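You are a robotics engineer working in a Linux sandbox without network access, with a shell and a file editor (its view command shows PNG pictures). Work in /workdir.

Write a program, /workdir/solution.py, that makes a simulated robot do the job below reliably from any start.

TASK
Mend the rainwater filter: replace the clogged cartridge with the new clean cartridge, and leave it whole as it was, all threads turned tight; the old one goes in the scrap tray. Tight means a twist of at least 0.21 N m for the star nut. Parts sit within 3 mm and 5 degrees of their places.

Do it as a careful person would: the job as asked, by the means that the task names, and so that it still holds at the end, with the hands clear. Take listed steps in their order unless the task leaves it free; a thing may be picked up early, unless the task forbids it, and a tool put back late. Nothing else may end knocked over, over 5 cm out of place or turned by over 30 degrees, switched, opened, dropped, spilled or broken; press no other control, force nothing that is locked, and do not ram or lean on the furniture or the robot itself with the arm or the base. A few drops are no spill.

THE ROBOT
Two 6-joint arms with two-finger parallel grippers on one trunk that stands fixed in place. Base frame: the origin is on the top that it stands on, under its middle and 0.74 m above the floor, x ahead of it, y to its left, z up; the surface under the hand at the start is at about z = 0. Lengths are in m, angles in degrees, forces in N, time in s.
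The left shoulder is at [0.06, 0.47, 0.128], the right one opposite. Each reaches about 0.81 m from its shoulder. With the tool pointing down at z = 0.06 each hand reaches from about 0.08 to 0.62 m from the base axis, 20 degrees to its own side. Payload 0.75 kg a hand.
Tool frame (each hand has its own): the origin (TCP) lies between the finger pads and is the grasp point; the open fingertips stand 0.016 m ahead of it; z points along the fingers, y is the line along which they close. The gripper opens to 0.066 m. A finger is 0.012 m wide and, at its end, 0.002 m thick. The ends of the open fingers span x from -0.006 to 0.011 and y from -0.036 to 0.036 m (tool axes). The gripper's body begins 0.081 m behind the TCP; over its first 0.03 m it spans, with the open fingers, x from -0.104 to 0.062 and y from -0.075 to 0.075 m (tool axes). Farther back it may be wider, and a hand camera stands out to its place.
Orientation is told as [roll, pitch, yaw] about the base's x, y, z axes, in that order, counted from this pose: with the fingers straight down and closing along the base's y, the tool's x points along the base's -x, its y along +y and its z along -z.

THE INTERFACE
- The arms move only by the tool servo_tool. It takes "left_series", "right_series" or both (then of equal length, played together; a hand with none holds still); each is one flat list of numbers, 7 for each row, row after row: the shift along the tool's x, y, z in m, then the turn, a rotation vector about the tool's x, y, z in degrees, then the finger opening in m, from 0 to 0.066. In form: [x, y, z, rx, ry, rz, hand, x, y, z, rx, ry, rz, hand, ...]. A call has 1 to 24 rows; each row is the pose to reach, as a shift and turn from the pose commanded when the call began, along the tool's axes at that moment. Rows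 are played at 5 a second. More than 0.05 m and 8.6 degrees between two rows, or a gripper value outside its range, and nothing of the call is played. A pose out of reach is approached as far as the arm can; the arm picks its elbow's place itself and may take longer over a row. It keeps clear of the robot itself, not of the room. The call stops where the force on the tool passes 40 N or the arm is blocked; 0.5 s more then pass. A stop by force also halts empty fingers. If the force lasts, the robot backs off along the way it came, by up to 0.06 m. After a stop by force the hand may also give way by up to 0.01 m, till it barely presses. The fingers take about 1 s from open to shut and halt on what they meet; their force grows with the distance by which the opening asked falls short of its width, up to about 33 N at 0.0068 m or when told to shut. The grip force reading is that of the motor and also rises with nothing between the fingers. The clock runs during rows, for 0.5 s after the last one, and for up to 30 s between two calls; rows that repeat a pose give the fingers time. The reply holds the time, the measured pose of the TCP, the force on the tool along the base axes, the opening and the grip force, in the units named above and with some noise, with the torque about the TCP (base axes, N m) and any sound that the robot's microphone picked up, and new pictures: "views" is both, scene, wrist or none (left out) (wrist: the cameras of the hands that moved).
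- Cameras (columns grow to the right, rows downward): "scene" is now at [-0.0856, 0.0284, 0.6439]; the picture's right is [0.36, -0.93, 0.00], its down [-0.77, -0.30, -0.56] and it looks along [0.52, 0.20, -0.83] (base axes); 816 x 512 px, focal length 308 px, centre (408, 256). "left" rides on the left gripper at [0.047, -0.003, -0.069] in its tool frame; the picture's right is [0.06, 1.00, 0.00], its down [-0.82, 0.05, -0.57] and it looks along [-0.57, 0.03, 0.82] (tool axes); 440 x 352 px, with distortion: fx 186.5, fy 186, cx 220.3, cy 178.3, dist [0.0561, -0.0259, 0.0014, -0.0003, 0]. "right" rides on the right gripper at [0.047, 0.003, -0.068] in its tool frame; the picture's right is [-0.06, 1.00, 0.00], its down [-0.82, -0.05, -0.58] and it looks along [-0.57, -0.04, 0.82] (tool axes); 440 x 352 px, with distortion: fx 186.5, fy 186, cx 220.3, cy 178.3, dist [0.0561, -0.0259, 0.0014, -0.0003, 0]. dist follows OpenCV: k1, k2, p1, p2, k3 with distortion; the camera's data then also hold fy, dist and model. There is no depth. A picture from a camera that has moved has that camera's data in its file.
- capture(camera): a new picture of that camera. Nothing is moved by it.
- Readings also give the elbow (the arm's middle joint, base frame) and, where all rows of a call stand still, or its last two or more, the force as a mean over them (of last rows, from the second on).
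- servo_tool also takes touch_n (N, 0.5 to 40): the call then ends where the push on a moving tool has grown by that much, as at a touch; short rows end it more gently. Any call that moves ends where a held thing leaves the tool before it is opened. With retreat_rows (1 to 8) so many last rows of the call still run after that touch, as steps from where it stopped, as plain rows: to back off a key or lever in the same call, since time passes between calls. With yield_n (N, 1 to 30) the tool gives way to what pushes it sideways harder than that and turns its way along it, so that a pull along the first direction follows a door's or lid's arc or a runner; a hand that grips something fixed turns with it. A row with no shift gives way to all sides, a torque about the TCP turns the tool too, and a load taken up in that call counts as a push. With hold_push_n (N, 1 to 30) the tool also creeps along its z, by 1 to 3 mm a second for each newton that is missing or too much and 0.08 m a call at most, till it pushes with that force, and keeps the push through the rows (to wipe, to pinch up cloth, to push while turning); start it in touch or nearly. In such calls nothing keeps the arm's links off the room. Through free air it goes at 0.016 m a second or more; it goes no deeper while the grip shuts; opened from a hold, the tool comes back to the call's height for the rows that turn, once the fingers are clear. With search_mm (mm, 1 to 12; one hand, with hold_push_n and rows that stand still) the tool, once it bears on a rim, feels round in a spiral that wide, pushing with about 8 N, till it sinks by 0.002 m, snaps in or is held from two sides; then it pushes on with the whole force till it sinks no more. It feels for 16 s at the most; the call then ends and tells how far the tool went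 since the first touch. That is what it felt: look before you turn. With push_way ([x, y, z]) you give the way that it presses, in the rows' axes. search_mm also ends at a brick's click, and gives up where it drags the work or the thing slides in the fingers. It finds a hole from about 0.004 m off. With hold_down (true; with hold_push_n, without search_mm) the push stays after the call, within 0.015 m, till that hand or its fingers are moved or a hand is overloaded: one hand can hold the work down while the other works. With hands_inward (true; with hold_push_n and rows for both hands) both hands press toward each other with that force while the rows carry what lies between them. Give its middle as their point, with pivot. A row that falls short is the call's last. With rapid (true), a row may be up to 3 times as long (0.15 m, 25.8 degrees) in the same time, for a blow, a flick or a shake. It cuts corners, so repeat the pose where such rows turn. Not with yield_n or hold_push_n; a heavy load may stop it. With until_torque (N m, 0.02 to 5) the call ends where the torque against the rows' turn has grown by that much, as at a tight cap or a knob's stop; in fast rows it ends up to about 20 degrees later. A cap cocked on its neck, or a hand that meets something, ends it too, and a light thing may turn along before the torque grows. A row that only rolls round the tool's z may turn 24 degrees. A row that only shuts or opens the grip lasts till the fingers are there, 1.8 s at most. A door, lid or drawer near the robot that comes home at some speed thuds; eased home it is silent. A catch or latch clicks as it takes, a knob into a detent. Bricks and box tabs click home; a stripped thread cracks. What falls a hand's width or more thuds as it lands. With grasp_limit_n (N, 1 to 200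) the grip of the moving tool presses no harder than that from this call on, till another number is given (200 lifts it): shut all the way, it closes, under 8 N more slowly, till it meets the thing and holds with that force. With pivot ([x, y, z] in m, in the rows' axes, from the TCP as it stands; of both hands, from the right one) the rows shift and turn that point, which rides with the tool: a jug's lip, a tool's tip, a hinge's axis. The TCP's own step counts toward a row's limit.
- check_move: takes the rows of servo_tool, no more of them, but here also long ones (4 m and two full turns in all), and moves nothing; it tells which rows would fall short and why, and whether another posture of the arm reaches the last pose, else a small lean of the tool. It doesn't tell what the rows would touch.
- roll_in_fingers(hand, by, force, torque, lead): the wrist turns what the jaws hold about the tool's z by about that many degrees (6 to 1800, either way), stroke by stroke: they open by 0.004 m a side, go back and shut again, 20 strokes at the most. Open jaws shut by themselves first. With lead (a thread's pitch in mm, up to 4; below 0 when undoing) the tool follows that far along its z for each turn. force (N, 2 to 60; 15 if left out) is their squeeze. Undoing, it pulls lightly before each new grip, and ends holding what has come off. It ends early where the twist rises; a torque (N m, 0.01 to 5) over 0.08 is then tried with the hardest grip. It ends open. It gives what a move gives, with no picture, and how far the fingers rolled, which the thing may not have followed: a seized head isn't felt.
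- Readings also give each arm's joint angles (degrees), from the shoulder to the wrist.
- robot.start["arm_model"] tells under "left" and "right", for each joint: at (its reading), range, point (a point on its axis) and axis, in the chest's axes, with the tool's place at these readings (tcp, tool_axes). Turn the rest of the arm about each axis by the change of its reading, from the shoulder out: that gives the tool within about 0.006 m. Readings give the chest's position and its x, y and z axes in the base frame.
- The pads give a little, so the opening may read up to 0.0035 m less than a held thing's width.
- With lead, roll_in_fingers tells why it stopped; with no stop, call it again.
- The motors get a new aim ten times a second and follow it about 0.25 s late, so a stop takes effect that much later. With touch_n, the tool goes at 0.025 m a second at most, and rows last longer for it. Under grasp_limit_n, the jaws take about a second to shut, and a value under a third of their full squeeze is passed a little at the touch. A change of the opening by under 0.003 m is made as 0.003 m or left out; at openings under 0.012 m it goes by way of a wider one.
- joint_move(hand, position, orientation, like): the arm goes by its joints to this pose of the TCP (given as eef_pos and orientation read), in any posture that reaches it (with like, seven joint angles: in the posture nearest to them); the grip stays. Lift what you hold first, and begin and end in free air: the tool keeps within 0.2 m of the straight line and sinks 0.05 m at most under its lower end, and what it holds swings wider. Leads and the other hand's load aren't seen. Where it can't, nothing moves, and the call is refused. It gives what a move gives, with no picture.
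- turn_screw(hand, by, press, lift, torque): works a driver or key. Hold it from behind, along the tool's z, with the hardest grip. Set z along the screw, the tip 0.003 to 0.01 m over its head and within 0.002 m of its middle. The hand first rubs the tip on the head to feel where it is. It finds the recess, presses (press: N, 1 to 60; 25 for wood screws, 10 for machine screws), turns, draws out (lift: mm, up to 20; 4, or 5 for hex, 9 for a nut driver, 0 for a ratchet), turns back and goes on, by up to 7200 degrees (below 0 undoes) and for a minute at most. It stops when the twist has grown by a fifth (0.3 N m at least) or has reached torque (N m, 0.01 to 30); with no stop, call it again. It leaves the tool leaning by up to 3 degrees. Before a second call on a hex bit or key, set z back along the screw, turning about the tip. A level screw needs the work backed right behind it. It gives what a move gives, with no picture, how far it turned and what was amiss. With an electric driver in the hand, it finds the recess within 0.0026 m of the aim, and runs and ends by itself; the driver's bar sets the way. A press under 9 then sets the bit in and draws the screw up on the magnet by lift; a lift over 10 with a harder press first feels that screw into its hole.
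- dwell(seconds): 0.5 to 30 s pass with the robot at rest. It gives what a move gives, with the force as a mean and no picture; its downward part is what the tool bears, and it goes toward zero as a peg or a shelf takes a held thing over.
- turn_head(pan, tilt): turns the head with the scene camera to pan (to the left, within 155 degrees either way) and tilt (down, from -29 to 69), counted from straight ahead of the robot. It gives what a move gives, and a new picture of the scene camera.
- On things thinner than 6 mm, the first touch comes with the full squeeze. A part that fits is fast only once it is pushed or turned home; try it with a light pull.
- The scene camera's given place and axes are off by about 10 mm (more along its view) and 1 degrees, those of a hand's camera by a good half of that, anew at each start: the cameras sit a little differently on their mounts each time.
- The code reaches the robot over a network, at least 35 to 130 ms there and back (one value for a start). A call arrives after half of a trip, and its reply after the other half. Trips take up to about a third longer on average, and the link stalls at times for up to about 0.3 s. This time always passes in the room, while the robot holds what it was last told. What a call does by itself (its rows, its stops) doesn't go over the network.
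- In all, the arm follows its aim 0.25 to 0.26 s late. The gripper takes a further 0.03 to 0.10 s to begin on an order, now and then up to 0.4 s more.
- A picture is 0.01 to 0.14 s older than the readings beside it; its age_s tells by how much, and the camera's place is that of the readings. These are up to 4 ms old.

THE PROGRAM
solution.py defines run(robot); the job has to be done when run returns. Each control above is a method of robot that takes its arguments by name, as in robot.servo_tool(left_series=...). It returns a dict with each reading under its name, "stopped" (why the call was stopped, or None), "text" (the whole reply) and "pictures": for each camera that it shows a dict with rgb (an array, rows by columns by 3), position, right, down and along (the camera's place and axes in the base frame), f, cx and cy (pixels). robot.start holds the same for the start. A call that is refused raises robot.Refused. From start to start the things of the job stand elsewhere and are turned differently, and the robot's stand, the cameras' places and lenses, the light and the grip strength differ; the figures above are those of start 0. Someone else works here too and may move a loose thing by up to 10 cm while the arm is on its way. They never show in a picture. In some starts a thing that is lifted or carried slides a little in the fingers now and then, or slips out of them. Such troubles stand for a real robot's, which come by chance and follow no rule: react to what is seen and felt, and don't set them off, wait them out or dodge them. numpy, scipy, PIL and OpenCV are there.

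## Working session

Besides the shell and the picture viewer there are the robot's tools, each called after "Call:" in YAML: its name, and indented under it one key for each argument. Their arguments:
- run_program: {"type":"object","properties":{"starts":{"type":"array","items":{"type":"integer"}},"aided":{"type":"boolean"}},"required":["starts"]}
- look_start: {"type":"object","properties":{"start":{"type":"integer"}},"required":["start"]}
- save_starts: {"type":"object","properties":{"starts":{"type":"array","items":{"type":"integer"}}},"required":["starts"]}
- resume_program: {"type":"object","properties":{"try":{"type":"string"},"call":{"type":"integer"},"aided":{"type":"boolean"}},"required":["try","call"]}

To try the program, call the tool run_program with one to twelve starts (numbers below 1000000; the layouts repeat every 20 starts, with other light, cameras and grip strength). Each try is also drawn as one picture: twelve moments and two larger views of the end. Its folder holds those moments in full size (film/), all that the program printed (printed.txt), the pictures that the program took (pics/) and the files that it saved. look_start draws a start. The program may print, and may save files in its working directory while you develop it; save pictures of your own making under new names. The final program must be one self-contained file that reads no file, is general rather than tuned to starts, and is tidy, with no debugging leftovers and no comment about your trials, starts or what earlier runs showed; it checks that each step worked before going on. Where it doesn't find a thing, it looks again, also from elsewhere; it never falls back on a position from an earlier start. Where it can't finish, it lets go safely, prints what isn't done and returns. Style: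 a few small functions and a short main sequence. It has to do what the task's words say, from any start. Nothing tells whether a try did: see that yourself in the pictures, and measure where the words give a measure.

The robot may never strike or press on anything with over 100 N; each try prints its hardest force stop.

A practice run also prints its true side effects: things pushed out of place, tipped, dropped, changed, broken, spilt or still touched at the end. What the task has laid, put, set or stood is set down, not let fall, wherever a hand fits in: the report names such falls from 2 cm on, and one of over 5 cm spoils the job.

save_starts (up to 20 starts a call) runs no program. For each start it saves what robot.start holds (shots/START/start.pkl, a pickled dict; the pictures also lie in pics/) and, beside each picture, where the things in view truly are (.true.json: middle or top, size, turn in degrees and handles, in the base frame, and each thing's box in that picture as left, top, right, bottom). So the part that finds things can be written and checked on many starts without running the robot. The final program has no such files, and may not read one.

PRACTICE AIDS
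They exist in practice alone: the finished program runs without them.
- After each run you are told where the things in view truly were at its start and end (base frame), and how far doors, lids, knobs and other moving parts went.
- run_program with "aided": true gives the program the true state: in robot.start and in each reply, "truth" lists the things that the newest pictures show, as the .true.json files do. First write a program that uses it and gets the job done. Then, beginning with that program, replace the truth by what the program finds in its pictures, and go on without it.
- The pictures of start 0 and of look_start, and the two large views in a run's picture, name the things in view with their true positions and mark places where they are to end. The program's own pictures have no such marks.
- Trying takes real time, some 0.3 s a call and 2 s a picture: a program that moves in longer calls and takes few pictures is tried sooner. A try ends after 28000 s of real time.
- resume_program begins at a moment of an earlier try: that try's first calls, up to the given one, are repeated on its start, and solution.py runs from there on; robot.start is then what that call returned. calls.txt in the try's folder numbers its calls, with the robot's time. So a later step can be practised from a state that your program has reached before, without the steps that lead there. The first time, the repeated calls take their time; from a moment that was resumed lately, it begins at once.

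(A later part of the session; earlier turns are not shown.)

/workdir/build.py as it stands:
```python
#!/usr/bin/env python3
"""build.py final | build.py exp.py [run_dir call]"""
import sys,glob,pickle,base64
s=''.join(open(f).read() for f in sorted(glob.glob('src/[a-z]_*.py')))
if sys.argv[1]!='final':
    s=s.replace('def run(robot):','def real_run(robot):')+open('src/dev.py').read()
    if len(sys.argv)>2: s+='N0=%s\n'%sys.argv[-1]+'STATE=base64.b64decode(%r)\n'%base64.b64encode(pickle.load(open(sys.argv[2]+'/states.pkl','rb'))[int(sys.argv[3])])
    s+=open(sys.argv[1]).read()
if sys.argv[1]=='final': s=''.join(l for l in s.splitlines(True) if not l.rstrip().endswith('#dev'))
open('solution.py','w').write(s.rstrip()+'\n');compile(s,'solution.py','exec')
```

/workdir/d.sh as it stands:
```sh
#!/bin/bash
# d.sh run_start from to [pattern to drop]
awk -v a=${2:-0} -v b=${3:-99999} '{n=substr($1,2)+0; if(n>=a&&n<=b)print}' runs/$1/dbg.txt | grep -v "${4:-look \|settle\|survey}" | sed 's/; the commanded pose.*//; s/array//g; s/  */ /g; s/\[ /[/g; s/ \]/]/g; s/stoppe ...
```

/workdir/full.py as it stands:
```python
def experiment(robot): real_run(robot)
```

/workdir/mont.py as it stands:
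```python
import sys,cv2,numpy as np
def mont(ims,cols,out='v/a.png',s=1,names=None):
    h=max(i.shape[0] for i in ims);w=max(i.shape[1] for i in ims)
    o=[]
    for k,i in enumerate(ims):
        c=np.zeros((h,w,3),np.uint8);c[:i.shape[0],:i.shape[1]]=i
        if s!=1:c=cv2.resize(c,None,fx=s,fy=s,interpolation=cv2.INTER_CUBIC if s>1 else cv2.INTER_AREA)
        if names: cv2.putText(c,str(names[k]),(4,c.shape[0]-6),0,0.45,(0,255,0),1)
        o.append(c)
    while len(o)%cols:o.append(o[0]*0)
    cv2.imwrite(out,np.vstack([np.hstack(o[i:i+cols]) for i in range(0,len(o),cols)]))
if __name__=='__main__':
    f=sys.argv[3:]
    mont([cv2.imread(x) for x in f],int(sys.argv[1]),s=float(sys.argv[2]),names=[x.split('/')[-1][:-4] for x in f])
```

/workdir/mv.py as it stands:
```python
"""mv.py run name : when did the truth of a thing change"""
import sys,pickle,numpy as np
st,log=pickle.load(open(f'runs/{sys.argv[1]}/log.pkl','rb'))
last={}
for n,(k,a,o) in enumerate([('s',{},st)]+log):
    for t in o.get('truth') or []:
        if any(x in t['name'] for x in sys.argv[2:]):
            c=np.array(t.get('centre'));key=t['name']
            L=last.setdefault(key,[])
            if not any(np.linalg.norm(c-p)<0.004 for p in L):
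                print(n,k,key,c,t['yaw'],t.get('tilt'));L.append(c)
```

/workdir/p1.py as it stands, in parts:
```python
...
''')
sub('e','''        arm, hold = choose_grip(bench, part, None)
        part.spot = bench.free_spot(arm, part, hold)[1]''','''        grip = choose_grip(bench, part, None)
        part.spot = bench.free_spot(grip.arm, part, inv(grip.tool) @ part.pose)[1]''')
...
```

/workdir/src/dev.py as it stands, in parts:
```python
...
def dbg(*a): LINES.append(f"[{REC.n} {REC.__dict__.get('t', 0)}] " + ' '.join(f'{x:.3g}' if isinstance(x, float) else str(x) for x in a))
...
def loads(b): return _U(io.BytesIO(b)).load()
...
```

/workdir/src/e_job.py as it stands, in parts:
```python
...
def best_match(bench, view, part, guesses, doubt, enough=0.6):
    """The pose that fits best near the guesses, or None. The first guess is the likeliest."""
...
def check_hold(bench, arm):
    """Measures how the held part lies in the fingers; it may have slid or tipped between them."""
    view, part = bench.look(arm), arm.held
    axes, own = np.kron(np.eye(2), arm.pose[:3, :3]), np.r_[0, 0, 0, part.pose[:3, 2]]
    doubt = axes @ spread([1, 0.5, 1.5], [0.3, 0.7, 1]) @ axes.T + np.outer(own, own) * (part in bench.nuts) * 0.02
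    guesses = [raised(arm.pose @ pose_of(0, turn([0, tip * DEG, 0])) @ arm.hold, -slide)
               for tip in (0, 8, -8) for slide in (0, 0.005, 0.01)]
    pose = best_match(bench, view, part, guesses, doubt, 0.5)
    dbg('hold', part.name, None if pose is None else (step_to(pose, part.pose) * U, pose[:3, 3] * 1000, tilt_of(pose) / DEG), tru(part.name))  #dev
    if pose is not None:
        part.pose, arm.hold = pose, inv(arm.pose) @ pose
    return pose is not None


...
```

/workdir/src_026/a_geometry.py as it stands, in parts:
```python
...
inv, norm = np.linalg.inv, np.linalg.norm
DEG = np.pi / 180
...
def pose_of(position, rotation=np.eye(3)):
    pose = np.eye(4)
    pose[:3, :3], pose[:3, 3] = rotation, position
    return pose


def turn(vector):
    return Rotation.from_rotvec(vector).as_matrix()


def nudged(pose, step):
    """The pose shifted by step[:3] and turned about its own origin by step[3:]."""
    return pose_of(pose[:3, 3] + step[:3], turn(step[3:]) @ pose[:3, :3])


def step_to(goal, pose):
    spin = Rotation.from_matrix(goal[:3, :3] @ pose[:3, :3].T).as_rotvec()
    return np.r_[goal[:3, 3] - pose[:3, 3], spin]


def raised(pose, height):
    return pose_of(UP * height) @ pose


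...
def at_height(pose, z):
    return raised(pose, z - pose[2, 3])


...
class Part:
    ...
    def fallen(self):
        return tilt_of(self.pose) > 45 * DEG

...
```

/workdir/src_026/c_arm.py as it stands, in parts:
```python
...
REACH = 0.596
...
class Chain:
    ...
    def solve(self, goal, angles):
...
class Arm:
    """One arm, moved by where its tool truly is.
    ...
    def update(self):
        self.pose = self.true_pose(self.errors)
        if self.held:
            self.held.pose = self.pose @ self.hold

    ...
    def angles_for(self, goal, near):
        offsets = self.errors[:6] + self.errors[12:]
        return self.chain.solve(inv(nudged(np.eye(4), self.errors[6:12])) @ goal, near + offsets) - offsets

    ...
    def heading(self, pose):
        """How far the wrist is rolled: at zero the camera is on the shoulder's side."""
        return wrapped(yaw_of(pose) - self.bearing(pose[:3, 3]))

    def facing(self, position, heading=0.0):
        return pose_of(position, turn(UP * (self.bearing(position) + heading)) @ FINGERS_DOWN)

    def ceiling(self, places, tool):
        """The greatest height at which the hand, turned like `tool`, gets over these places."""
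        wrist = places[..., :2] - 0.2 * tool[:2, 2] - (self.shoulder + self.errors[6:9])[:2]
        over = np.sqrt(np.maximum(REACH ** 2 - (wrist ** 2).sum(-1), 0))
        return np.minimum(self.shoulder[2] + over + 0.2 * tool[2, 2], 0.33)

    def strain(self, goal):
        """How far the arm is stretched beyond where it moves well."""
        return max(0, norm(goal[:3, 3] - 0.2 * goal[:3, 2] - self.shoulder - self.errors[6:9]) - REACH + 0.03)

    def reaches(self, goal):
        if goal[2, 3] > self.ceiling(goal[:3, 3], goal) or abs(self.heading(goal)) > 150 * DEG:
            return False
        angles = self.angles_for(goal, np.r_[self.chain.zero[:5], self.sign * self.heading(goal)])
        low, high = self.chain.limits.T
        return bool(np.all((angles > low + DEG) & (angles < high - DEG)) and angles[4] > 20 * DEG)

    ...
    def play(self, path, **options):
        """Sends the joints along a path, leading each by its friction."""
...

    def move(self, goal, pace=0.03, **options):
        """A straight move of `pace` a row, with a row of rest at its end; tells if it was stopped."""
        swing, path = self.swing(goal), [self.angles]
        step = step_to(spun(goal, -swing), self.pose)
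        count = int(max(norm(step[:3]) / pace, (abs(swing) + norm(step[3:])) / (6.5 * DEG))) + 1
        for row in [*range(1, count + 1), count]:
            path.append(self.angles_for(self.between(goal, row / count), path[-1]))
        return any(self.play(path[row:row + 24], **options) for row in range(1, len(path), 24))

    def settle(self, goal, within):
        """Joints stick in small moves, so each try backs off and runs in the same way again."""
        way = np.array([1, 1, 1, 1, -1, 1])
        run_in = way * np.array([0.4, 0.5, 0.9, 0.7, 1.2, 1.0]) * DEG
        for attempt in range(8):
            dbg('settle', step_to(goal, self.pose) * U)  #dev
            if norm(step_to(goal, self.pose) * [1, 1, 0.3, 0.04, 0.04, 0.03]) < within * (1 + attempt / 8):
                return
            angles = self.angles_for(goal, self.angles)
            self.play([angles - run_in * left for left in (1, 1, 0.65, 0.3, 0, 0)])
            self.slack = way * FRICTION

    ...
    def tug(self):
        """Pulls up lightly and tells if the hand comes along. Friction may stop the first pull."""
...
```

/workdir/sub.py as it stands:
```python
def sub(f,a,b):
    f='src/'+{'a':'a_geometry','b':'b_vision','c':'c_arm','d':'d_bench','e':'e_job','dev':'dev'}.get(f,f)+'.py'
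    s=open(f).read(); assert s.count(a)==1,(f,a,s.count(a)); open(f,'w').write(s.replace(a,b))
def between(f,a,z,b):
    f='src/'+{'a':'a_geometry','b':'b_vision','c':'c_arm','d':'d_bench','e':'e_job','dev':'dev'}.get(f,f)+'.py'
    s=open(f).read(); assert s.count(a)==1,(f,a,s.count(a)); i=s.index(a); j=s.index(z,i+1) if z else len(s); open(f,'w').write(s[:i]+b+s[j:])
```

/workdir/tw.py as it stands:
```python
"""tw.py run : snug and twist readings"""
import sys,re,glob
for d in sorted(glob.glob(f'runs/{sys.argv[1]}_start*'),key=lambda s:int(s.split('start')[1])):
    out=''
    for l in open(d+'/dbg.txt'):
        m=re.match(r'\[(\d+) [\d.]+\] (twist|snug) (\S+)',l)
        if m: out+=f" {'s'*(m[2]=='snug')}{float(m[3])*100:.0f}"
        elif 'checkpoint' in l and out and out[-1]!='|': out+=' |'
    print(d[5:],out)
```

View /workdir/v/a.png

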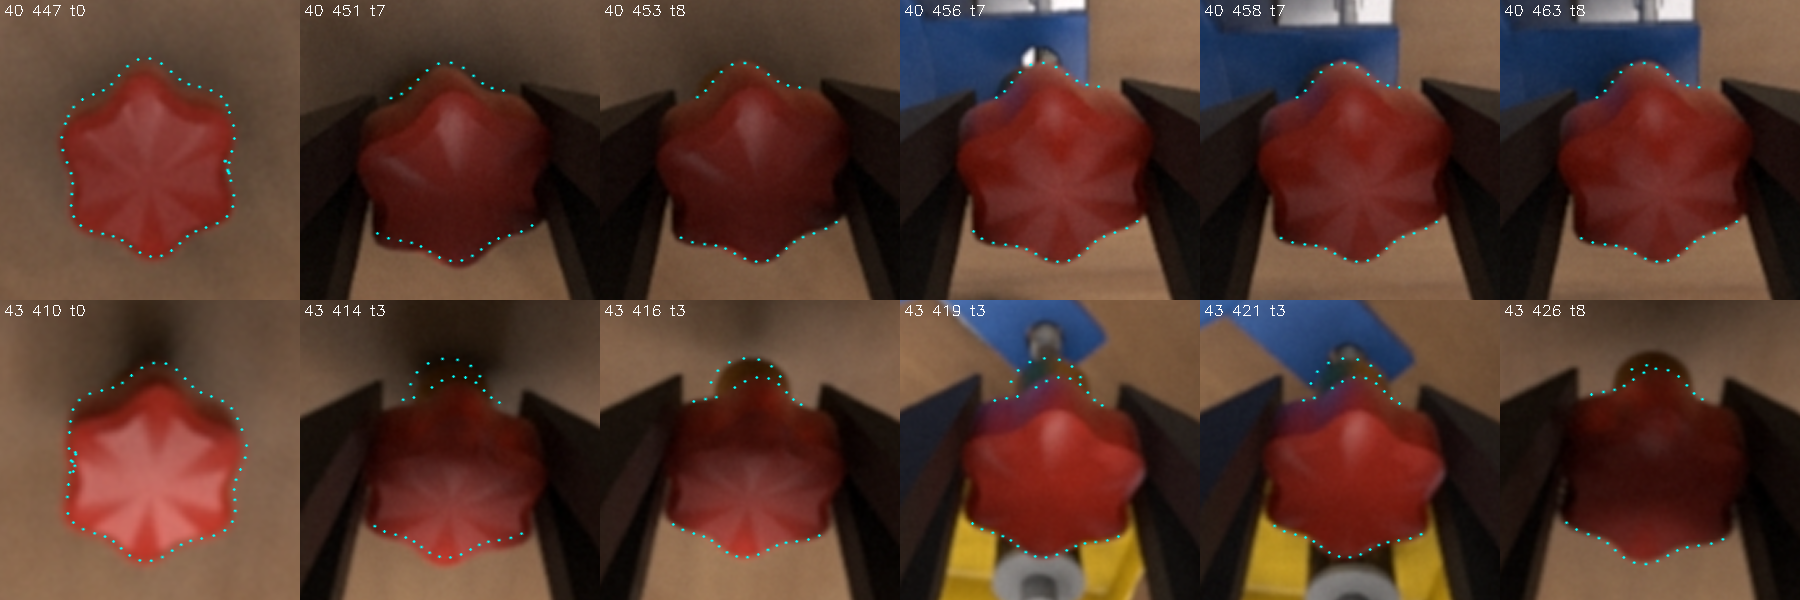

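```bash
cd /workdir && python - <<'E'
import re,glob,numpy as np
for d in sorted(glob.glob('runs/01[6-9]_*')+glob.glob('runs/02*')):
    for l in open(d+'/dbg.txt'):
        m=re.match(r'\[(\d+) \S+\] hold ([a-z ]+) \(array\(\[([^\]]*)\]\), array\(\[([^\]]*)\]\), (?:np.float64\()?([\d.]+)',l)
        if m:
            s=np.array([float(x) for x in m[3].split(',')])
            if np.hypot(s[3],s[4])>3: print(d[5:],m[1],m[2],s,'now %.1f'%float(m[5]),'truth',re.findall(r'\.0, (\d+)\)',l.split(')) [')[-1]))
        if re.match(r'\[(\d+) \S+\] hold ([a-z ]+) None',l):print(d[5:],l[:110].strip())
E
grep -c "tug" runs/02[56]*/dbg.txt | tr '\n' ' ' | sed 's/runs\///g; s/\/dbg.txt//g'; ./d.sh 026_start33 440 477 "survey [lcs]\|grip \|look\|settle\|merit\| > \|seek c" | sed 's/np.float64//' | cut -c1-200 | head -30; python mv.py 026_start33 "star nut" | sed -n 14,24p
```

```text
016_start19 [375 639.2] hold left nut None [([0.222, 0.281, 0.019], 24.0, 0), ([0.059, -0.282, 0.019], 107.0, 0)]
016_start19 [377 641.5] hold left nut None [([0.222, 0.281, 0.04], 24.0, 0), ([0.059, -0.282, 0.019], 107.0, 0)]
018_start4 [278 496.4] hold clogged cartridge None [([0.171, 0.121, 0.028], 53.0, 90)]
023_start8 [476 820.6] hold right nut None [([0.32, 0.012, 0.143], 125.0, 0), ([0.0, -0.18, 0.019], -119.0, 180)]
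023_start8 [478 823.2] hold right nut None [([0.32, 0.012, 0.143], 125.0, 0), ([0.0, -0.18, 0.04], -119.0, 179)]
023_start8 482 right nut [-1.73 -0.15 -3.67 -2.18  7.68 -2.1 ] now 8.0 truth ['0', '107']
023_start8 [484 833.2] hold right nut None [([0.32, 0.012, 0.143], 125.0, 0), ([0.236, -0.299, 0.044], -169.0, 114)]
024_start6 524 right nut [-0.09  0.37  0.17 -4.62 -0.61  1.05] now 73.1 truth ['0', '74']
025_start21 248 clogged cartridge [ 1.4   2.28 -0.42 -6.52  3.74 -0.09] now 7.9 truth ['0']
025_start28 300 clogged cartridge [-1.94  1.9  -1.64 -5.46 -5.29  0.14] now 6.9 truth ['0']
025_start31 442 right nut [-0.12  0.64 -0.39 -7.89 -3.03 -0.7 ] now 87.1 truth ['0', '90']
025_start31 444 right nut [ -0.05   0.03  -0.24   0.8  -17.97  -0.77] now 87.6 truth ['0', '90']
026_start36 259 clogged cartridge [-0.76  3.    1.16 -6.97 -1.89  0.06] now 6.8 truth ['0']
026_start36 266 clogged cartridge [ 0.84 -2.81 -2.85  7.1   2.21 -0.04] now 6.7 truth ['7']
026_start40 256 clogged cartridge [-0.23  2.96  1.83 -7.99 -0.05  0.03] now 7.2 truth ['1']
026_start40 260 clogged cartridge [ 2.49 -0.88 -2.33  3.08  6.12 -0.03] now 6.8 truth ['7']
026_start42 271 clogged cartridge [-1.34  1.43 -1.32 -5.5  -5.75  0.12] now 7.8 truth ['2']
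026_start43 421 left nut [ 0.16 -0.11 -0.84  7.01 -3.86 -1.29] now 8.0 truth ['3', '0']
025_start20:18 025_start21:20 025_start22:18 025_start23:18 025_start24:14 025_start25:18 025_start26:18 025_start27:18 025_start28:18 025_start29:19 025_start30:19 025_start31:18 026_start32:0 026_start33:21 026_start34:18 026_start35:19 026_start36:18 026_start37:18 026_start38:18 026_start39:19 026_start40:25 026_start41:18 026_start42:18 026_start43:22 [449 771.0] standing left nut (([-0.35, -0.74, 0.32, -0.02, -0.01, 2.93]), ([205.75, 103.24, 158.17]), ([-0., 0., 1.])) [([0.22, 0.112, 0.144], -66.0, 0), ([0.07, -0.189, 0.019], 60.0, 0)]
[449 771.0] checkpoint
[449 771.0] travel left [204.15 104.38 203.34] [212.07 267.18] [219.99 429.99 318.2] [203.34 203.34 318.2] 0
[452 776.9] seek right nut 0.714 0.0868 [0.59 0.61 0.71 0.61 0.55 0.62 0.7 0.62]
[452 776.9] survey right nut [-0.87 0.33 -0.26 -0.03 -0.02 4.56]
[452 776.9] travel right [218.43 -431.58 320.3] [139.52 -315.69] [60.6 -199.8 78.74] [320.3 125.24 78.74] 0
[455 782.7] seek right nut 0.948 72.1 [0. 0. 0. 0. 0.52 0.41 0.29 0.38 0.95]
[455 782.7] standing right nut (([42.95, -24.68, -14.25, -37.81, -61.36, 0.38]), ([103.55, -224.48, 19.48]), ([-0.81, 0.5 , 0.31])) [([0.22, 0.112, 0.144], -66.0, 0), ([0.125, -0.222, 0.014], 58.0, 75
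[455 782.7] travel right [57.35 -197.6 78.75] [80.06 -210.8] [102.76 -224. 95.22] [78.75 78.75 95.22] 0
[458 792.5] seek right nut 0.919 73.7 [0.92 0.92]
[458 792.5] standing right nut (([-0.96, -0.02, -0.46, -0.2 , -1.74, -0.96]), ([102.59, -224.5 , 19.03]), ([-0.81, 0.51, 0.28])) [([0.22, 0.112, 0.144], -66.0, 0), ([0.125, -0.222, 0.014], 58.0, 75)]
[463 800.5] hold right nut (([-0.03, -0.1 , -0.29, 0.37, -0.23, -0.12]), ([102.37, -224.9 , 18.74]), (73.71142068668235)) [([0.22, 0.112, 0.144], -66.0, 0), ([0.124, -0.223, 0.014], 58.0, 75)]
[465 802.5] hold right nut (([0.06, -0.03, -0.02, -0.05, 0.03, 0.02]), ([101.96, -224.62, 39.42]), (73.32600591999777)) [([0.22, 0.112, 0.144], -66.0, 0), ([0.124, -0.222, 0.034], 58.0, 74)]
[465 802.5] travel right [101.32 -224.12 44.62] [101.84 -230.] [102.36 -235.87 60.26] [56.5 57.85 60.26] 0
[469 811.2] hold right nut (([-0.01, -0.01, 0.16, 0.01, 0. , -0.]), ([100.77, -239.18, 58.31]), (0.27673110756647973)) [([0.22, 0.112, 0.144], -66.0, 0), ([0.111, -0.23, 0.043], 149.0, 1)]
[471 812.9] hold right nut (([-0.01, 0.01, 0.06, 0.01, 0. , 0.09]), ([99.65, -240.42, 44.8]), (0.15978322081649357)) [([0.22, 0.112, 0.144], -66.0, 0), ([0.11, -0.231, 0.03], 149.0, 1)]
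[472 815.1] lower 1.07 [0.1, -1.0, -0.5]
[475 818.0] seek right nut 1 0.0142 [1.]
[475 818.0] standing right nut (([0.25, 0.13, 1.45, -0.01, 0. , -0.21]), ([100. , -239.91, 34.45]), ([0., 0., 1.])) [([0.22, 0.112, 0.144], -66.0, 0), ([0.11, -0.23, 0.019], 149.0, 0)]
[475 818.0] MISHAP the right nut had to be put within reach, upright [([0.22, 0.112, 0.144], -66.0, 0), ([0.11, -0.23, 0.019], 149.0, 0)]
[477 820.8] travel right [101.71 -235.51 135.27] [160.76 -332.76] [219.81 -430.01 318.2] [135.27 135.27 318.2] 0
187 servo_tool star nut [ 0.22  -0.053  0.187] 141.0 1
189 servo_tool star nut [ 0.09  -0.17   0.175] 70.0 1
190 servo_tool star nut [ 0.07  -0.191  0.043] 58.0 0
192 servo_tool star nut [ 0.069 -0.19   0.031] 60.0 1
194 servo_tool star nut [ 0.07  -0.189  0.019] 60.0 0
388 servo_tool star nut [0.41  0.345 0.036] 89.0 1
390 servo_tool star nut [0.395 0.338 0.176] 92.0 1
391 servo_tool star nut [0.219 0.111 0.173] 142.0 1
395 servo_tool star nut [0.221 0.113 0.157] 142.0 1
454 servo_tool star nut [ 0.125 -0.222  0.014] 58.0 75
464 servo_tool star nut [ 0.124 -0.222  0.034] 58.0 74
```

```bash
cd /workdir && python - <<'E'
from sub import *
sub('c','''    def strain(self, goal):
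        """How far the arm is stretched beyond where it moves well."""
        return max(0, norm(goal[:3, 3] - 0.2 * goal[:3, 2] - self.shoulder - self.errors[6:9]) - REACH + 0.03)
''','''    def span(self, goal):
        """The way from the shoulder to the wrist."""
        return goal[:3, 3] - 0.2 * goal[:3, 2] - self.shoulder - self.errors[6:9]

    def strain(self, goal):
        """How far the arm is stretched beyond where it moves well."""
        return max(0, norm(self.span(goal)) - REACH + 0.03)
''')
sub('c','''        offsets = self.errors[:6] + self.errors[12:]
        return self.chain.solve(''','''        """The joints' readings at the goal, or as near to it as the arm reaches."""
        offsets, span = self.errors[:6] + self.errors[12:], self.span(goal)
        goal = pose_of(span * min(0, REACH / norm(span) - 1)) @ goal
        return self.chain.solve(''')
sub('c''',"""        for attempt in range(8):
            dbg('settle'""","""        if norm(step_to(goal, self.pose) * [1, 1, 1, 0.15, 0.15, 0.15]) > 0.015:
            self.move(goal, 0.008, touch_n=15)
        for attempt in range(8):
            dbg('settle'""")
between('e','''    guesses = [raised(arm.pose @ pose_of(0, turn([0, tip * DEG, 0]))''','''    dbg('hold\'''','''    guesses = [raised(arm.pose @ pose_of(0, turn([0, tip * DEG, 0])) @ arm.hold, -slide)
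               for tip in (0, 8, -8) for slide in (0, 0.005, 0.01)]
    pose = None if part.fallen() else best_match(bench, view, part, guesses[:3], doubt, 0.5)
    if pose is None:
        pose = best_match(bench, view, part, guesses, doubt, 0.5)
''')
sub('e','''until it holds against a tug."""
    for _ in range(5):''','''until it holds against a tug."""
    for _ in range(3):''')
E
./build.py full.py; cat > t28.py <<'E'
"""row lengths of moves to goals at and beyond the reach"""
from hs import *
class Fake:
    Refused=RuntimeError
def rows_of(arm,goal):
    out=[]
    def send(rows,ordered=0,**k):
        P=[np.eye(4)]+[nudged(np.eye(4),r) for r in rows]
        out.extend([norm(s[:3]),norm(s[3:])/DEG] for s in (step_to(b,a) for a,b in zip(P,P[1:])))
    arm.send=send;play=arm.play
    def p(path,**k):play(path,**k);arm.angles=path[-1];arm.update()
    arm.play=p;arm.move(goal);del arm.play;return np.max(out,0)
rng=np.random.default_rng(0);W=[]
for d in sorted(glob.glob('runs/026_*')):
    st,log=pickle.load(open(d+'/log.pkl','rb'));r=Fake();r.start=st
    for side in('left','right'):
        a=Arm(r,side);W.append([*rows_of(a,at_height(a.pose,.32)),0]);W.append([*rows_of(a,a.rest),0])
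    states=pickle.load(open(d+'/states.pkl','rb'))
    if not states:continue
    for a in loads(states[min(states)])[0].arms:
        for k in range(20):
            ang=rng.uniform(.2,1.3)*-a.sign;p=a.shoulder+rng.uniform(.4,.58)*np.array([np.cos(ang),np.sin(ang),0]);p[2]=.05
            t=a.facing(p,rng.uniform(-2,2));t=at_height(t@pose_of(0,turn([0,-rng.uniform(0,.3),0])),.05)
            t=at_height(t,a.ceiling(t[:3,3],t)-.01)
            if t[2,3]<.02 or not a.reaches(t):continue
            a.angles=a.angles_for(t,np.r_[a.chain.zero[:5],a.sign*a.heading(t)]);a.update()
            W.append([*rows_of(a,raised(t,.08)),a.angles[2]/DEG])
W=np.array(W);print(len(W),W[:,:2].max(0),W[W[:,2]>0,2].min())
E
python t28.py
```

```text
487 [0.04 5.05] 23.921907267160563
```

```bash
cd /workdir && python - <<'E'
from sub import *
sub('c','pace=0.03,','pace=0.027,')
sub('c','(6.5 * DEG)','(5.8 * DEG)')
E
./build.py full.py; python t28.py; cp -r src src_027; python tw.py 026 | cut -c1-250
```

```text
487 [0.04 3.9 ] 23.921907267160563
026_start32 
026_start33  s24 | s26 | 2 0 3 5 5 7 -1 5 6 3 5 7 0 1 6 1 4 4 15 24 35 37 41 69 | 17 19 21 22 23 29 31 33 41 44 | 17 56 |
026_start34  s33 | s24 | 3 3 4 4 3 2 3 5 3 6 4 3 5 6 4 3 3 6 2 14 21 30 36 44 45 | 11 13 17 21 25 28 31 38 39 38 44 45 | 23 60 |
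026_start35  s20 | s31 | 7 4 5 6 2 0 4 4 0 2 6 8 2 4 4 16 28 36 36 39 46 50 | 15 12 14 16 20 24 34 34 37 39 45 46 | 22 61 |
026_start36  s18 | s27 | 1 4 1 5 8 2 5 2 11 24 33 37 37 40 43 49 | 14 14 15 15 22 25 37 38 36 42 40 41 43 | 21 52 48 |
026_start37  s30 | s30 | 2 2 6 5 6 1 6 1 4 2 4 4 4 4 3 6 5 4 7 6 67 | 9 5 8 11 21 27 33 36 36 41 42 | 21 64 |
026_start38  s24 | s28 | 10 4 4 1 3 7 -2 5 6 4 2 5 9 8 4 1 6 5 7 24 31 53 | 13 11 13 18 23 30 36 32 39 39 40 41 44 | 22 59 |
026_start39  s31 | s32 | 0 2 1 1 7 9 4 7 4 0 3 2 6 7 3 6 6 7 8 22 30 58 | 9 11 12 15 26 35 38 38 40 46 43 | 21 58 |
026_start40  s31 | s29 | 4 7 7 1 9 4 4 3 3 4 6 4 3 2 6 5 5 4 2 15 24 34 34 39 45 48 | 15 20 15 15 22 34 32 40 43 40 48 43 | 21 53 |
026_start41  s40 | s26 | 6 2 2 5 6 2 2 6 5 6 4 9 6 6 7 5 2 5 7 12 21 27 35 40 44 46 | 13 14 18 25 23 33 32 36 34 39 46 49 | 25 56 |
026_start42  s13 s20 | s35 | 5 2 9 6 3 5 3 6 6 4 6 2 5 14 16 33 38 36 45 46 | 12 13 17 18 25 23 31 34 38 37 38 40 45 53 | 7 54 |
026_start43  s15 | s35 | 6 2 1 4 6 5 5 1 6 3 3 6 6 8 15 27 33 41 39 45 53 | 15 17 18 17 18 25 32 38 42 36 44 45 | 18 56 |
```

Call:
run_program:
  starts: [32,44,45,46,47,48,49,50,51,52,53,54]
  aided: true

```text
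start 32: the program ran to its end; ended at 1091 s after 630 calls; force stops 0; side effects: none; picture: runs/027_start32/film.png
truly, at the start (base frame, m): clean cartridge middle [0.275, -0.111, 0.039], turned 180.0 degrees; filter cover middle [0.27, 0.08, 0.095], turned -90.0 degrees; star nut middle [0.27, 0.162, 0.143], turned -90.0 degrees; star nut middle [0.27, -0.002, 0.143], turned -90.0 degrees; scrap top [0.391, 0.337, 0.004], turned -115.0 degrees; leaflet middle [0.479, -0.124, 0.133], turned -82.0 degrees; scrap tray middle [0.391, 0.337, 0.018], turned -115.0 degrees
truly, at the end (base frame, m): filter cover middle [0.269, 0.081, 0.095], turned -90.0 degrees; star nut middle [0.27, 0.162, 0.143], turned 155.0 degrees; star nut middle [0.27, -0.002, 0.143], turned 143.0 degrees; clogged cartridge middle [0.391, 0.335, 0.043], turned 4.0 degrees; scrap top [0.391, 0.337, 0.004], turned -115.0 degrees; scrap tray middle [0.391, 0.337, 0.018], turned -115.0 degrees
The filter is whole and tight; the clogged cartridge is in the scrap tray.

start 44: the program ran to its end; ended at 1415 s after 811 calls; force stops 0; side effects: none; picture: runs/027_start44/film.png
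truly, at the start (base frame, m): clean cartridge middle [0.283, -0.297, 0.039], turned 180.0 degrees; filter cover middle [0.27, -0.02, 0.095], turned -90.0 degrees; star nut middle [0.27, 0.062, 0.143], turned -90.0 degrees; star nut middle [0.27, -0.102, 0.143], turned -90.0 degrees; scrap top [0.241, 0.234, 0.004], turned -85.0 degrees; leaflet middle [0.463, -0.346, 0.133], turned -86.0 degrees; scrap tray middle [0.241, 0.234, 0.018], turned -85.0 degrees
truly, at the end (base frame, m): filter cover middle [0.27, -0.019, 0.095], turned -90.0 degrees; star nut middle [0.27, 0.062, 0.143], turned 124.0 degrees; star nut middle [0.27, -0.102, 0.143], turned 83.0 degrees; clogged cartridge middle [0.241, 0.235, 0.043], turned -86.0 degrees; scrap top [0.241, 0.234, 0.004], turned -85.0 degrees; leaflet middle [0.463, -0.346, 0.133], turned -86.0 degrees; scrap tray middle [0.241, 0.234, 0.018], turned -85.0 degrees
the cover does not go in; trying again
the right nut lies too badly in the fingers; trying again
The filter is whole and tight; the clogged cartridge is in the scrap tray.

start 45: the program ran to its end; ended at 1200 s after 646 calls; force stops 0; side effects: none; picture: runs/027_start45/film.png
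truly, at the start (base frame, m): clean cartridge middle [0.04, -0.107, 0.039], turned 143.0 degrees; filter cover middle [0.17, -0.02, 0.095], turned -90.0 degrees; star nut middle [0.17, 0.062, 0.143], turned -90.0 degrees; star nut middle [0.17, -0.102, 0.143], turned -90.0 degrees; scrap top [0.159, 0.232, 0.004], turned -116.0 degrees; scrap tray middle [0.159, 0.232, 0.018], turned -116.0 degrees; leaflet middle [0.335, -0.387, 0.133], turned -75.0 degrees
truly, at the end (base frame, m): filter cover middle [0.17, -0.02, 0.095], turned -90.0 degrees; star nut middle [0.17, 0.062, 0.143], turned 112.0 degrees; star nut middle [0.17, -0.102, 0.143], turned -143.0 degrees; clogged cartridge middle [0.162, 0.233, 0.043], turned -100.0 degrees; scrap top [0.159, 0.232, 0.004], turned -116.0 degrees; leaflet middle [0.335, -0.387, 0.133], turned -75.0 degrees; scrap tray middle [0.159, 0.232, 0.018], turned -116.0 degrees
The filter is whole and tight; the clogged cartridge is in the scrap tray.

start 46: the program ran to its end; ended at 1072 s after 599 calls; force stops 0; side effects: none; picture: runs/027_start46/film.png
truly, at the start (base frame, m): clean cartridge middle [0.182, -0.273, 0.039], turned -100.0 degrees; filter cover middle [0.17, -0.07, 0.095], turned -90.0 degrees; star nut middle [0.17, 0.012, 0.143], turned -90.0 degrees; star nut middle [0.17, -0.152, 0.143], turned -90.0 degrees; scrap top [0.137, 0.18, 0.004], turned -112.0 degrees; leaflet middle [0.383, -0.295, 0.133], turned -81.0 degrees
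truly, at the end (base frame, m): filter cover middle [0.17, -0.07, 0.095], turned -90.0 degrees; star nut middle [0.17, 0.012, 0.143], turned 111.0 degrees; star nut middle [0.17, -0.152, 0.143], turned -27.0 degrees; clogged cartridge middle [0.139, 0.182, 0.043], turned -37.0 degrees; leaflet middle [0.383, -0.295, 0.133], turned -81.0 degrees; scrap tray middle [0.137, 0.18, 0.018], turned -112.0 degrees
the cover is not where it was; trying again
The filter is whole and tight; the clogged cartridge is in the scrap tray.

start 47: the program ran to its end; ended at 1243 s after 690 calls; force stops 0; side effects: none; picture: runs/027_start47/film.png
truly, at the start (base frame, m): clean cartridge middle [0.336, -0.282, 0.039], turned -78.0 degrees; filter cover middle [0.32, -0.07, 0.095], turned -90.0 degrees; star nut middle [0.32, 0.012, 0.143], turned -90.0 degrees; star nut middle [0.32, -0.152, 0.143], turned -90.0 degrees; scrap top [0.382, 0.201, 0.004], turned -125.0 degrees; scrap tray middle [0.382, 0.201, 0.018], turned -125.0 degrees; leaflet middle [0.546, -0.372, 0.133], turned -81.0 degrees
truly, at the end (base frame, m): filter cover middle [0.321, -0.07, 0.095], turned -90.0 degrees; star nut middle [0.32, 0.012, 0.143], turned 130.0 degrees; star nut middle [0.32, -0.152, 0.143], turned 134.0 degrees; clogged cartridge middle [0.388, 0.202, 0.043], turned -66.0 degrees; scrap top [0.382, 0.201, 0.004], turned -125.0 degrees; scrap tray middle [0.382, 0.201, 0.018], turned -125.0 degrees; leaflet middle [0.546, -0.372, 0.133], turned -81.0 degrees
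the right nut does not take the thread; trying again
The filter is whole and tight; the clogged cartridge is in the scrap tray.

start 48: the program ran to its end; ended at 1124 s after 656 calls; force stops 0; side effects: none; picture: runs/027_start48/film.png
truly, at the start (base frame, m): clean cartridge middle [0.182, -0.143, 0.039], turned -51.0 degrees; filter cover middle [0.32, -0.07, 0.095], turned -90.0 degrees; star nut middle [0.32, 0.012, 0.143], turned -90.0 degrees; star nut middle [0.32, -0.152, 0.143], turned -90.0 degrees; scrap top [0.251, 0.167, 0.004], turned -92.0 degrees; scrap tray middle [0.251, 0.167, 0.018], turned -92.0 degrees; leaflet middle [0.542, -0.255, 0.133], turned -94.0 degrees
truly, at the end (base frame, m): filter cover middle [0.32, -0.069, 0.095], turned -90.0 degrees; star nut middle [0.32, 0.012, 0.143], turned 127.0 degrees; star nut middle [0.32, -0.152, 0.143], turned 136.0 degrees; clogged cartridge middle [0.259, 0.174, 0.043], turned -91.0 degrees; scrap top [0.251, 0.167, 0.004], turned -92.0 degrees; scrap tray middle [0.251, 0.167, 0.018], turned -92.0 degrees; leaflet middle [0.542, -0.255, 0.133], turned -94.0 degrees
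the clogged cartridge slipped out of the fingers; trying again
the strainer is not where it was; trying again
The filter is whole and tight; the clogged cartridge is in the scrap tray.

start 49: the program ran to its end; ended at 1067 s after 615 calls; force stops 0; side effects: none; picture: runs/027_start49/film.png
truly, at the start (base frame, m): clean cartridge middle [0.26, -0.235, 0.039], turned -76.0 degrees; filter cover middle [0.17, -0.07, 0.095], turned -90.0 degrees; star nut middle [0.17, 0.012, 0.143], turned -90.0 degrees; star nut middle [0.17, -0.152, 0.143], turned -90.0 degrees; scrap top [0.07, 0.219, 0.004], turned -130.0 degrees; leaflet middle [0.424, -0.342, 0.133], turned -92.0 degrees
truly, at the end (base frame, m): filter cover middle [0.17, -0.07, 0.095], turned -90.0 degrees; star nut middle [0.17, 0.012, 0.143], turned 53.0 degrees; star nut middle [0.17, -0.152, 0.143], turned -146.0 degrees; clogged cartridge middle [0.071, 0.22, 0.043], turned -115.0 degrees; leaflet middle [0.424, -0.342, 0.133], turned -92.0 degrees; scrap tray middle [0.07, 0.219, 0.018], turned -130.0 degrees
The filter is whole and tight; the clogged cartridge is in the scrap tray.

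start 50: the program ran to its end; ended at 1073 s after 623 calls; force stops 0; side effects: none; picture: runs/027_start50/film.png
truly, at the start (base frame, m): clean cartridge middle [0.254, -0.191, 0.039], turned 45.0 degrees; filter cover middle [0.22, -0.02, 0.095], turned -90.0 degrees; star nut middle [0.22, 0.062, 0.143], turned -90.0 degrees; star nut middle [0.22, -0.102, 0.143], turned -90.0 degrees; scrap top [0.192, 0.272, 0.004], turned -72.0 degrees; leaflet middle [0.461, -0.221, 0.133], turned -91.0 degrees; scrap tray middle [0.192, 0.272, 0.018], turned -72.0 degrees
truly, at the end (base frame, m): filter cover middle [0.22, -0.019, 0.095], turned -90.0 degrees; star nut middle [0.22, 0.062, 0.143], turned 116.0 degrees; star nut middle [0.22, -0.102, 0.143], turned 149.0 degrees; clogged cartridge middle [0.193, 0.273, 0.043], turned -84.0 degrees; scrap top [0.192, 0.272, 0.004], turned -72.0 degrees; scrap tray middle [0.192, 0.272, 0.018], turned -72.0 degrees; leaflet middle [0.461, -0.221, 0.133], turned -91.0 degrees
the right nut had to be put within reach, upright; trying again
The filter is whole and tight; the clogged cartridge is in the scrap tray.

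start 51: the program ran to its end; ended at 1213 s after 698 calls; force stops 0; side effects: none; picture: runs/027_start51/film.png
truly, at the start (base frame, m): clean cartridge middle [0.282, -0.194, 0.039], turned 179.0 degrees; filter cover middle [0.27, 0.08, 0.095], turned -90.0 degrees; star nut middle [0.27, 0.162, 0.143], turned -90.0 degrees; star nut middle [0.27, -0.002, 0.143], turned -90.0 degrees; scrap top [0.349, 0.353, 0.004], turned -101.0 degrees; scrap tray middle [0.349, 0.353, 0.018], turned -101.0 degrees; leaflet middle [0.513, -0.12, 0.133], turned -90.0 degrees
truly, at the end (base frame, m): filter cover middle [0.269, 0.081, 0.095], turned -90.0 degrees; star nut middle [0.27, 0.162, 0.143], turned 136.0 degrees; star nut middle [0.27, -0.002, 0.143], turned 147.0 degrees; clogged cartridge middle [0.35, 0.35, 0.043], turned -55.0 degrees; scrap top [0.349, 0.353, 0.004], turned -101.0 degrees; scrap tray middle [0.349, 0.353, 0.018], turned -101.0 degrees
The filter is whole and tight; the clogged cartridge is in the scrap tray.

start 52: the program ran to its end; ended at 1039 s after 594 calls; force stops 0; side effects: none; picture: runs/027_start52/film.png
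truly, at the start (base frame, m): clean cartridge middle [0.275, -0.111, 0.039], turned 180.0 degrees; filter cover middle [0.27, 0.08, 0.095], turned -90.0 degrees; star nut middle [0.27, 0.162, 0.143], turned -90.0 degrees; star nut middle [0.27, -0.002, 0.143], turned -90.0 degrees; scrap top [0.391, 0.337, 0.004], turned -115.0 degrees; scrap tray middle [0.391, 0.337, 0.018], turned -115.0 degrees
truly, at the end (base frame, m): filter cover middle [0.271, 0.081, 0.095], turned -90.0 degrees; star nut middle [0.27, 0.162, 0.143], turned 69.0 degrees; star nut middle [0.27, -0.002, 0.143], turned 86.0 degrees; clogged cartridge middle [0.391, 0.334, 0.043], turned -10.0 degrees; scrap top [0.391, 0.337, 0.004], turned -115.0 degrees; scrap tray middle [0.391, 0.337, 0.018], turned -115.0 degrees
The filter is whole and tight; the clogged cartridge is in the scrap tray.

start 53: the program ran to its end; ended at 1125 s after 641 calls; force stops 0; side effects: none; picture: runs/027_start53/film.png
truly, at the start (base frame, m): clean cartridge middle [0.203, -0.267, 0.039], turned 163.0 degrees; filter cover middle [0.22, 0.03, 0.095], turned -90.0 degrees; star nut middle [0.22, 0.112, 0.143], turned -90.0 degrees; star nut middle [0.22, -0.052, 0.143], turned -90.0 degrees; scrap top [0.274, 0.26, 0.004], turned -58.0 degrees; scrap tray middle [0.274, 0.26, 0.018], turned -58.0 degrees; leaflet middle [0.438, -0.256, 0.133], turned -82.0 degrees
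truly, at the end (base frame, m): filter cover middle [0.22, 0.031, 0.095], turned -90.0 degrees; star nut middle [0.22, 0.112, 0.143], turned 123.0 degrees; star nut middle [0.22, -0.052, 0.143], turned 153.0 degrees; clogged cartridge middle [0.274, 0.262, 0.043], turned -13.0 degrees; scrap top [0.275, 0.26, 0.004], turned -58.0 degrees; scrap tray middle [0.275, 0.26, 0.018], turned -58.0 degrees; leaflet middle [0.438, -0.256, 0.133], turned -82.0 degrees
the left nut lies too badly in the fingers; trying again
The filter is whole and tight; the clogged cartridge is in the scrap tray.

start 54: the program ran to its end; ended at 1126 s after 654 calls; force stops 0; side effects: none; picture: runs/027_start54/film.png
truly, at the start (base frame, m): clean cartridge middle [0.24, -0.273, 0.039], turned -32.0 degrees; filter cover middle [0.22, -0.07, 0.095], turned -90.0 degrees; star nut middle [0.22, 0.012, 0.143], turned -90.0 degrees; star nut middle [0.22, -0.152, 0.143], turned -90.0 degrees; scrap top [0.261, 0.246, 0.004], turned -112.0 degrees; leaflet middle [0.438, -0.353, 0.133], turned -91.0 degrees; scrap tray middle [0.261, 0.246, 0.018], turned -112.0 degrees
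truly, at the end (base frame, m): filter cover middle [0.22, -0.07, 0.095], turned -90.0 degrees; star nut middle [0.22, 0.012, 0.143], turned 119.0 degrees; star nut middle [0.22, -0.152, 0.143], turned 149.0 degrees; clogged cartridge middle [0.265, 0.247, 0.043], turned 28.0 degrees; scrap top [0.261, 0.246, 0.004], turned -112.0 degrees; leaflet middle [0.438, -0.353, 0.133], turned -91.0 degrees; scrap tray middle [0.261, 0.246, 0.018], turned -112.0 degrees
the clogged cartridge slipped out of the fingers; trying again
the clogged cartridge had to be put within reach, upright; trying again
The filter is whole and tight; the clogged cartridge is in the scrap tray.
```

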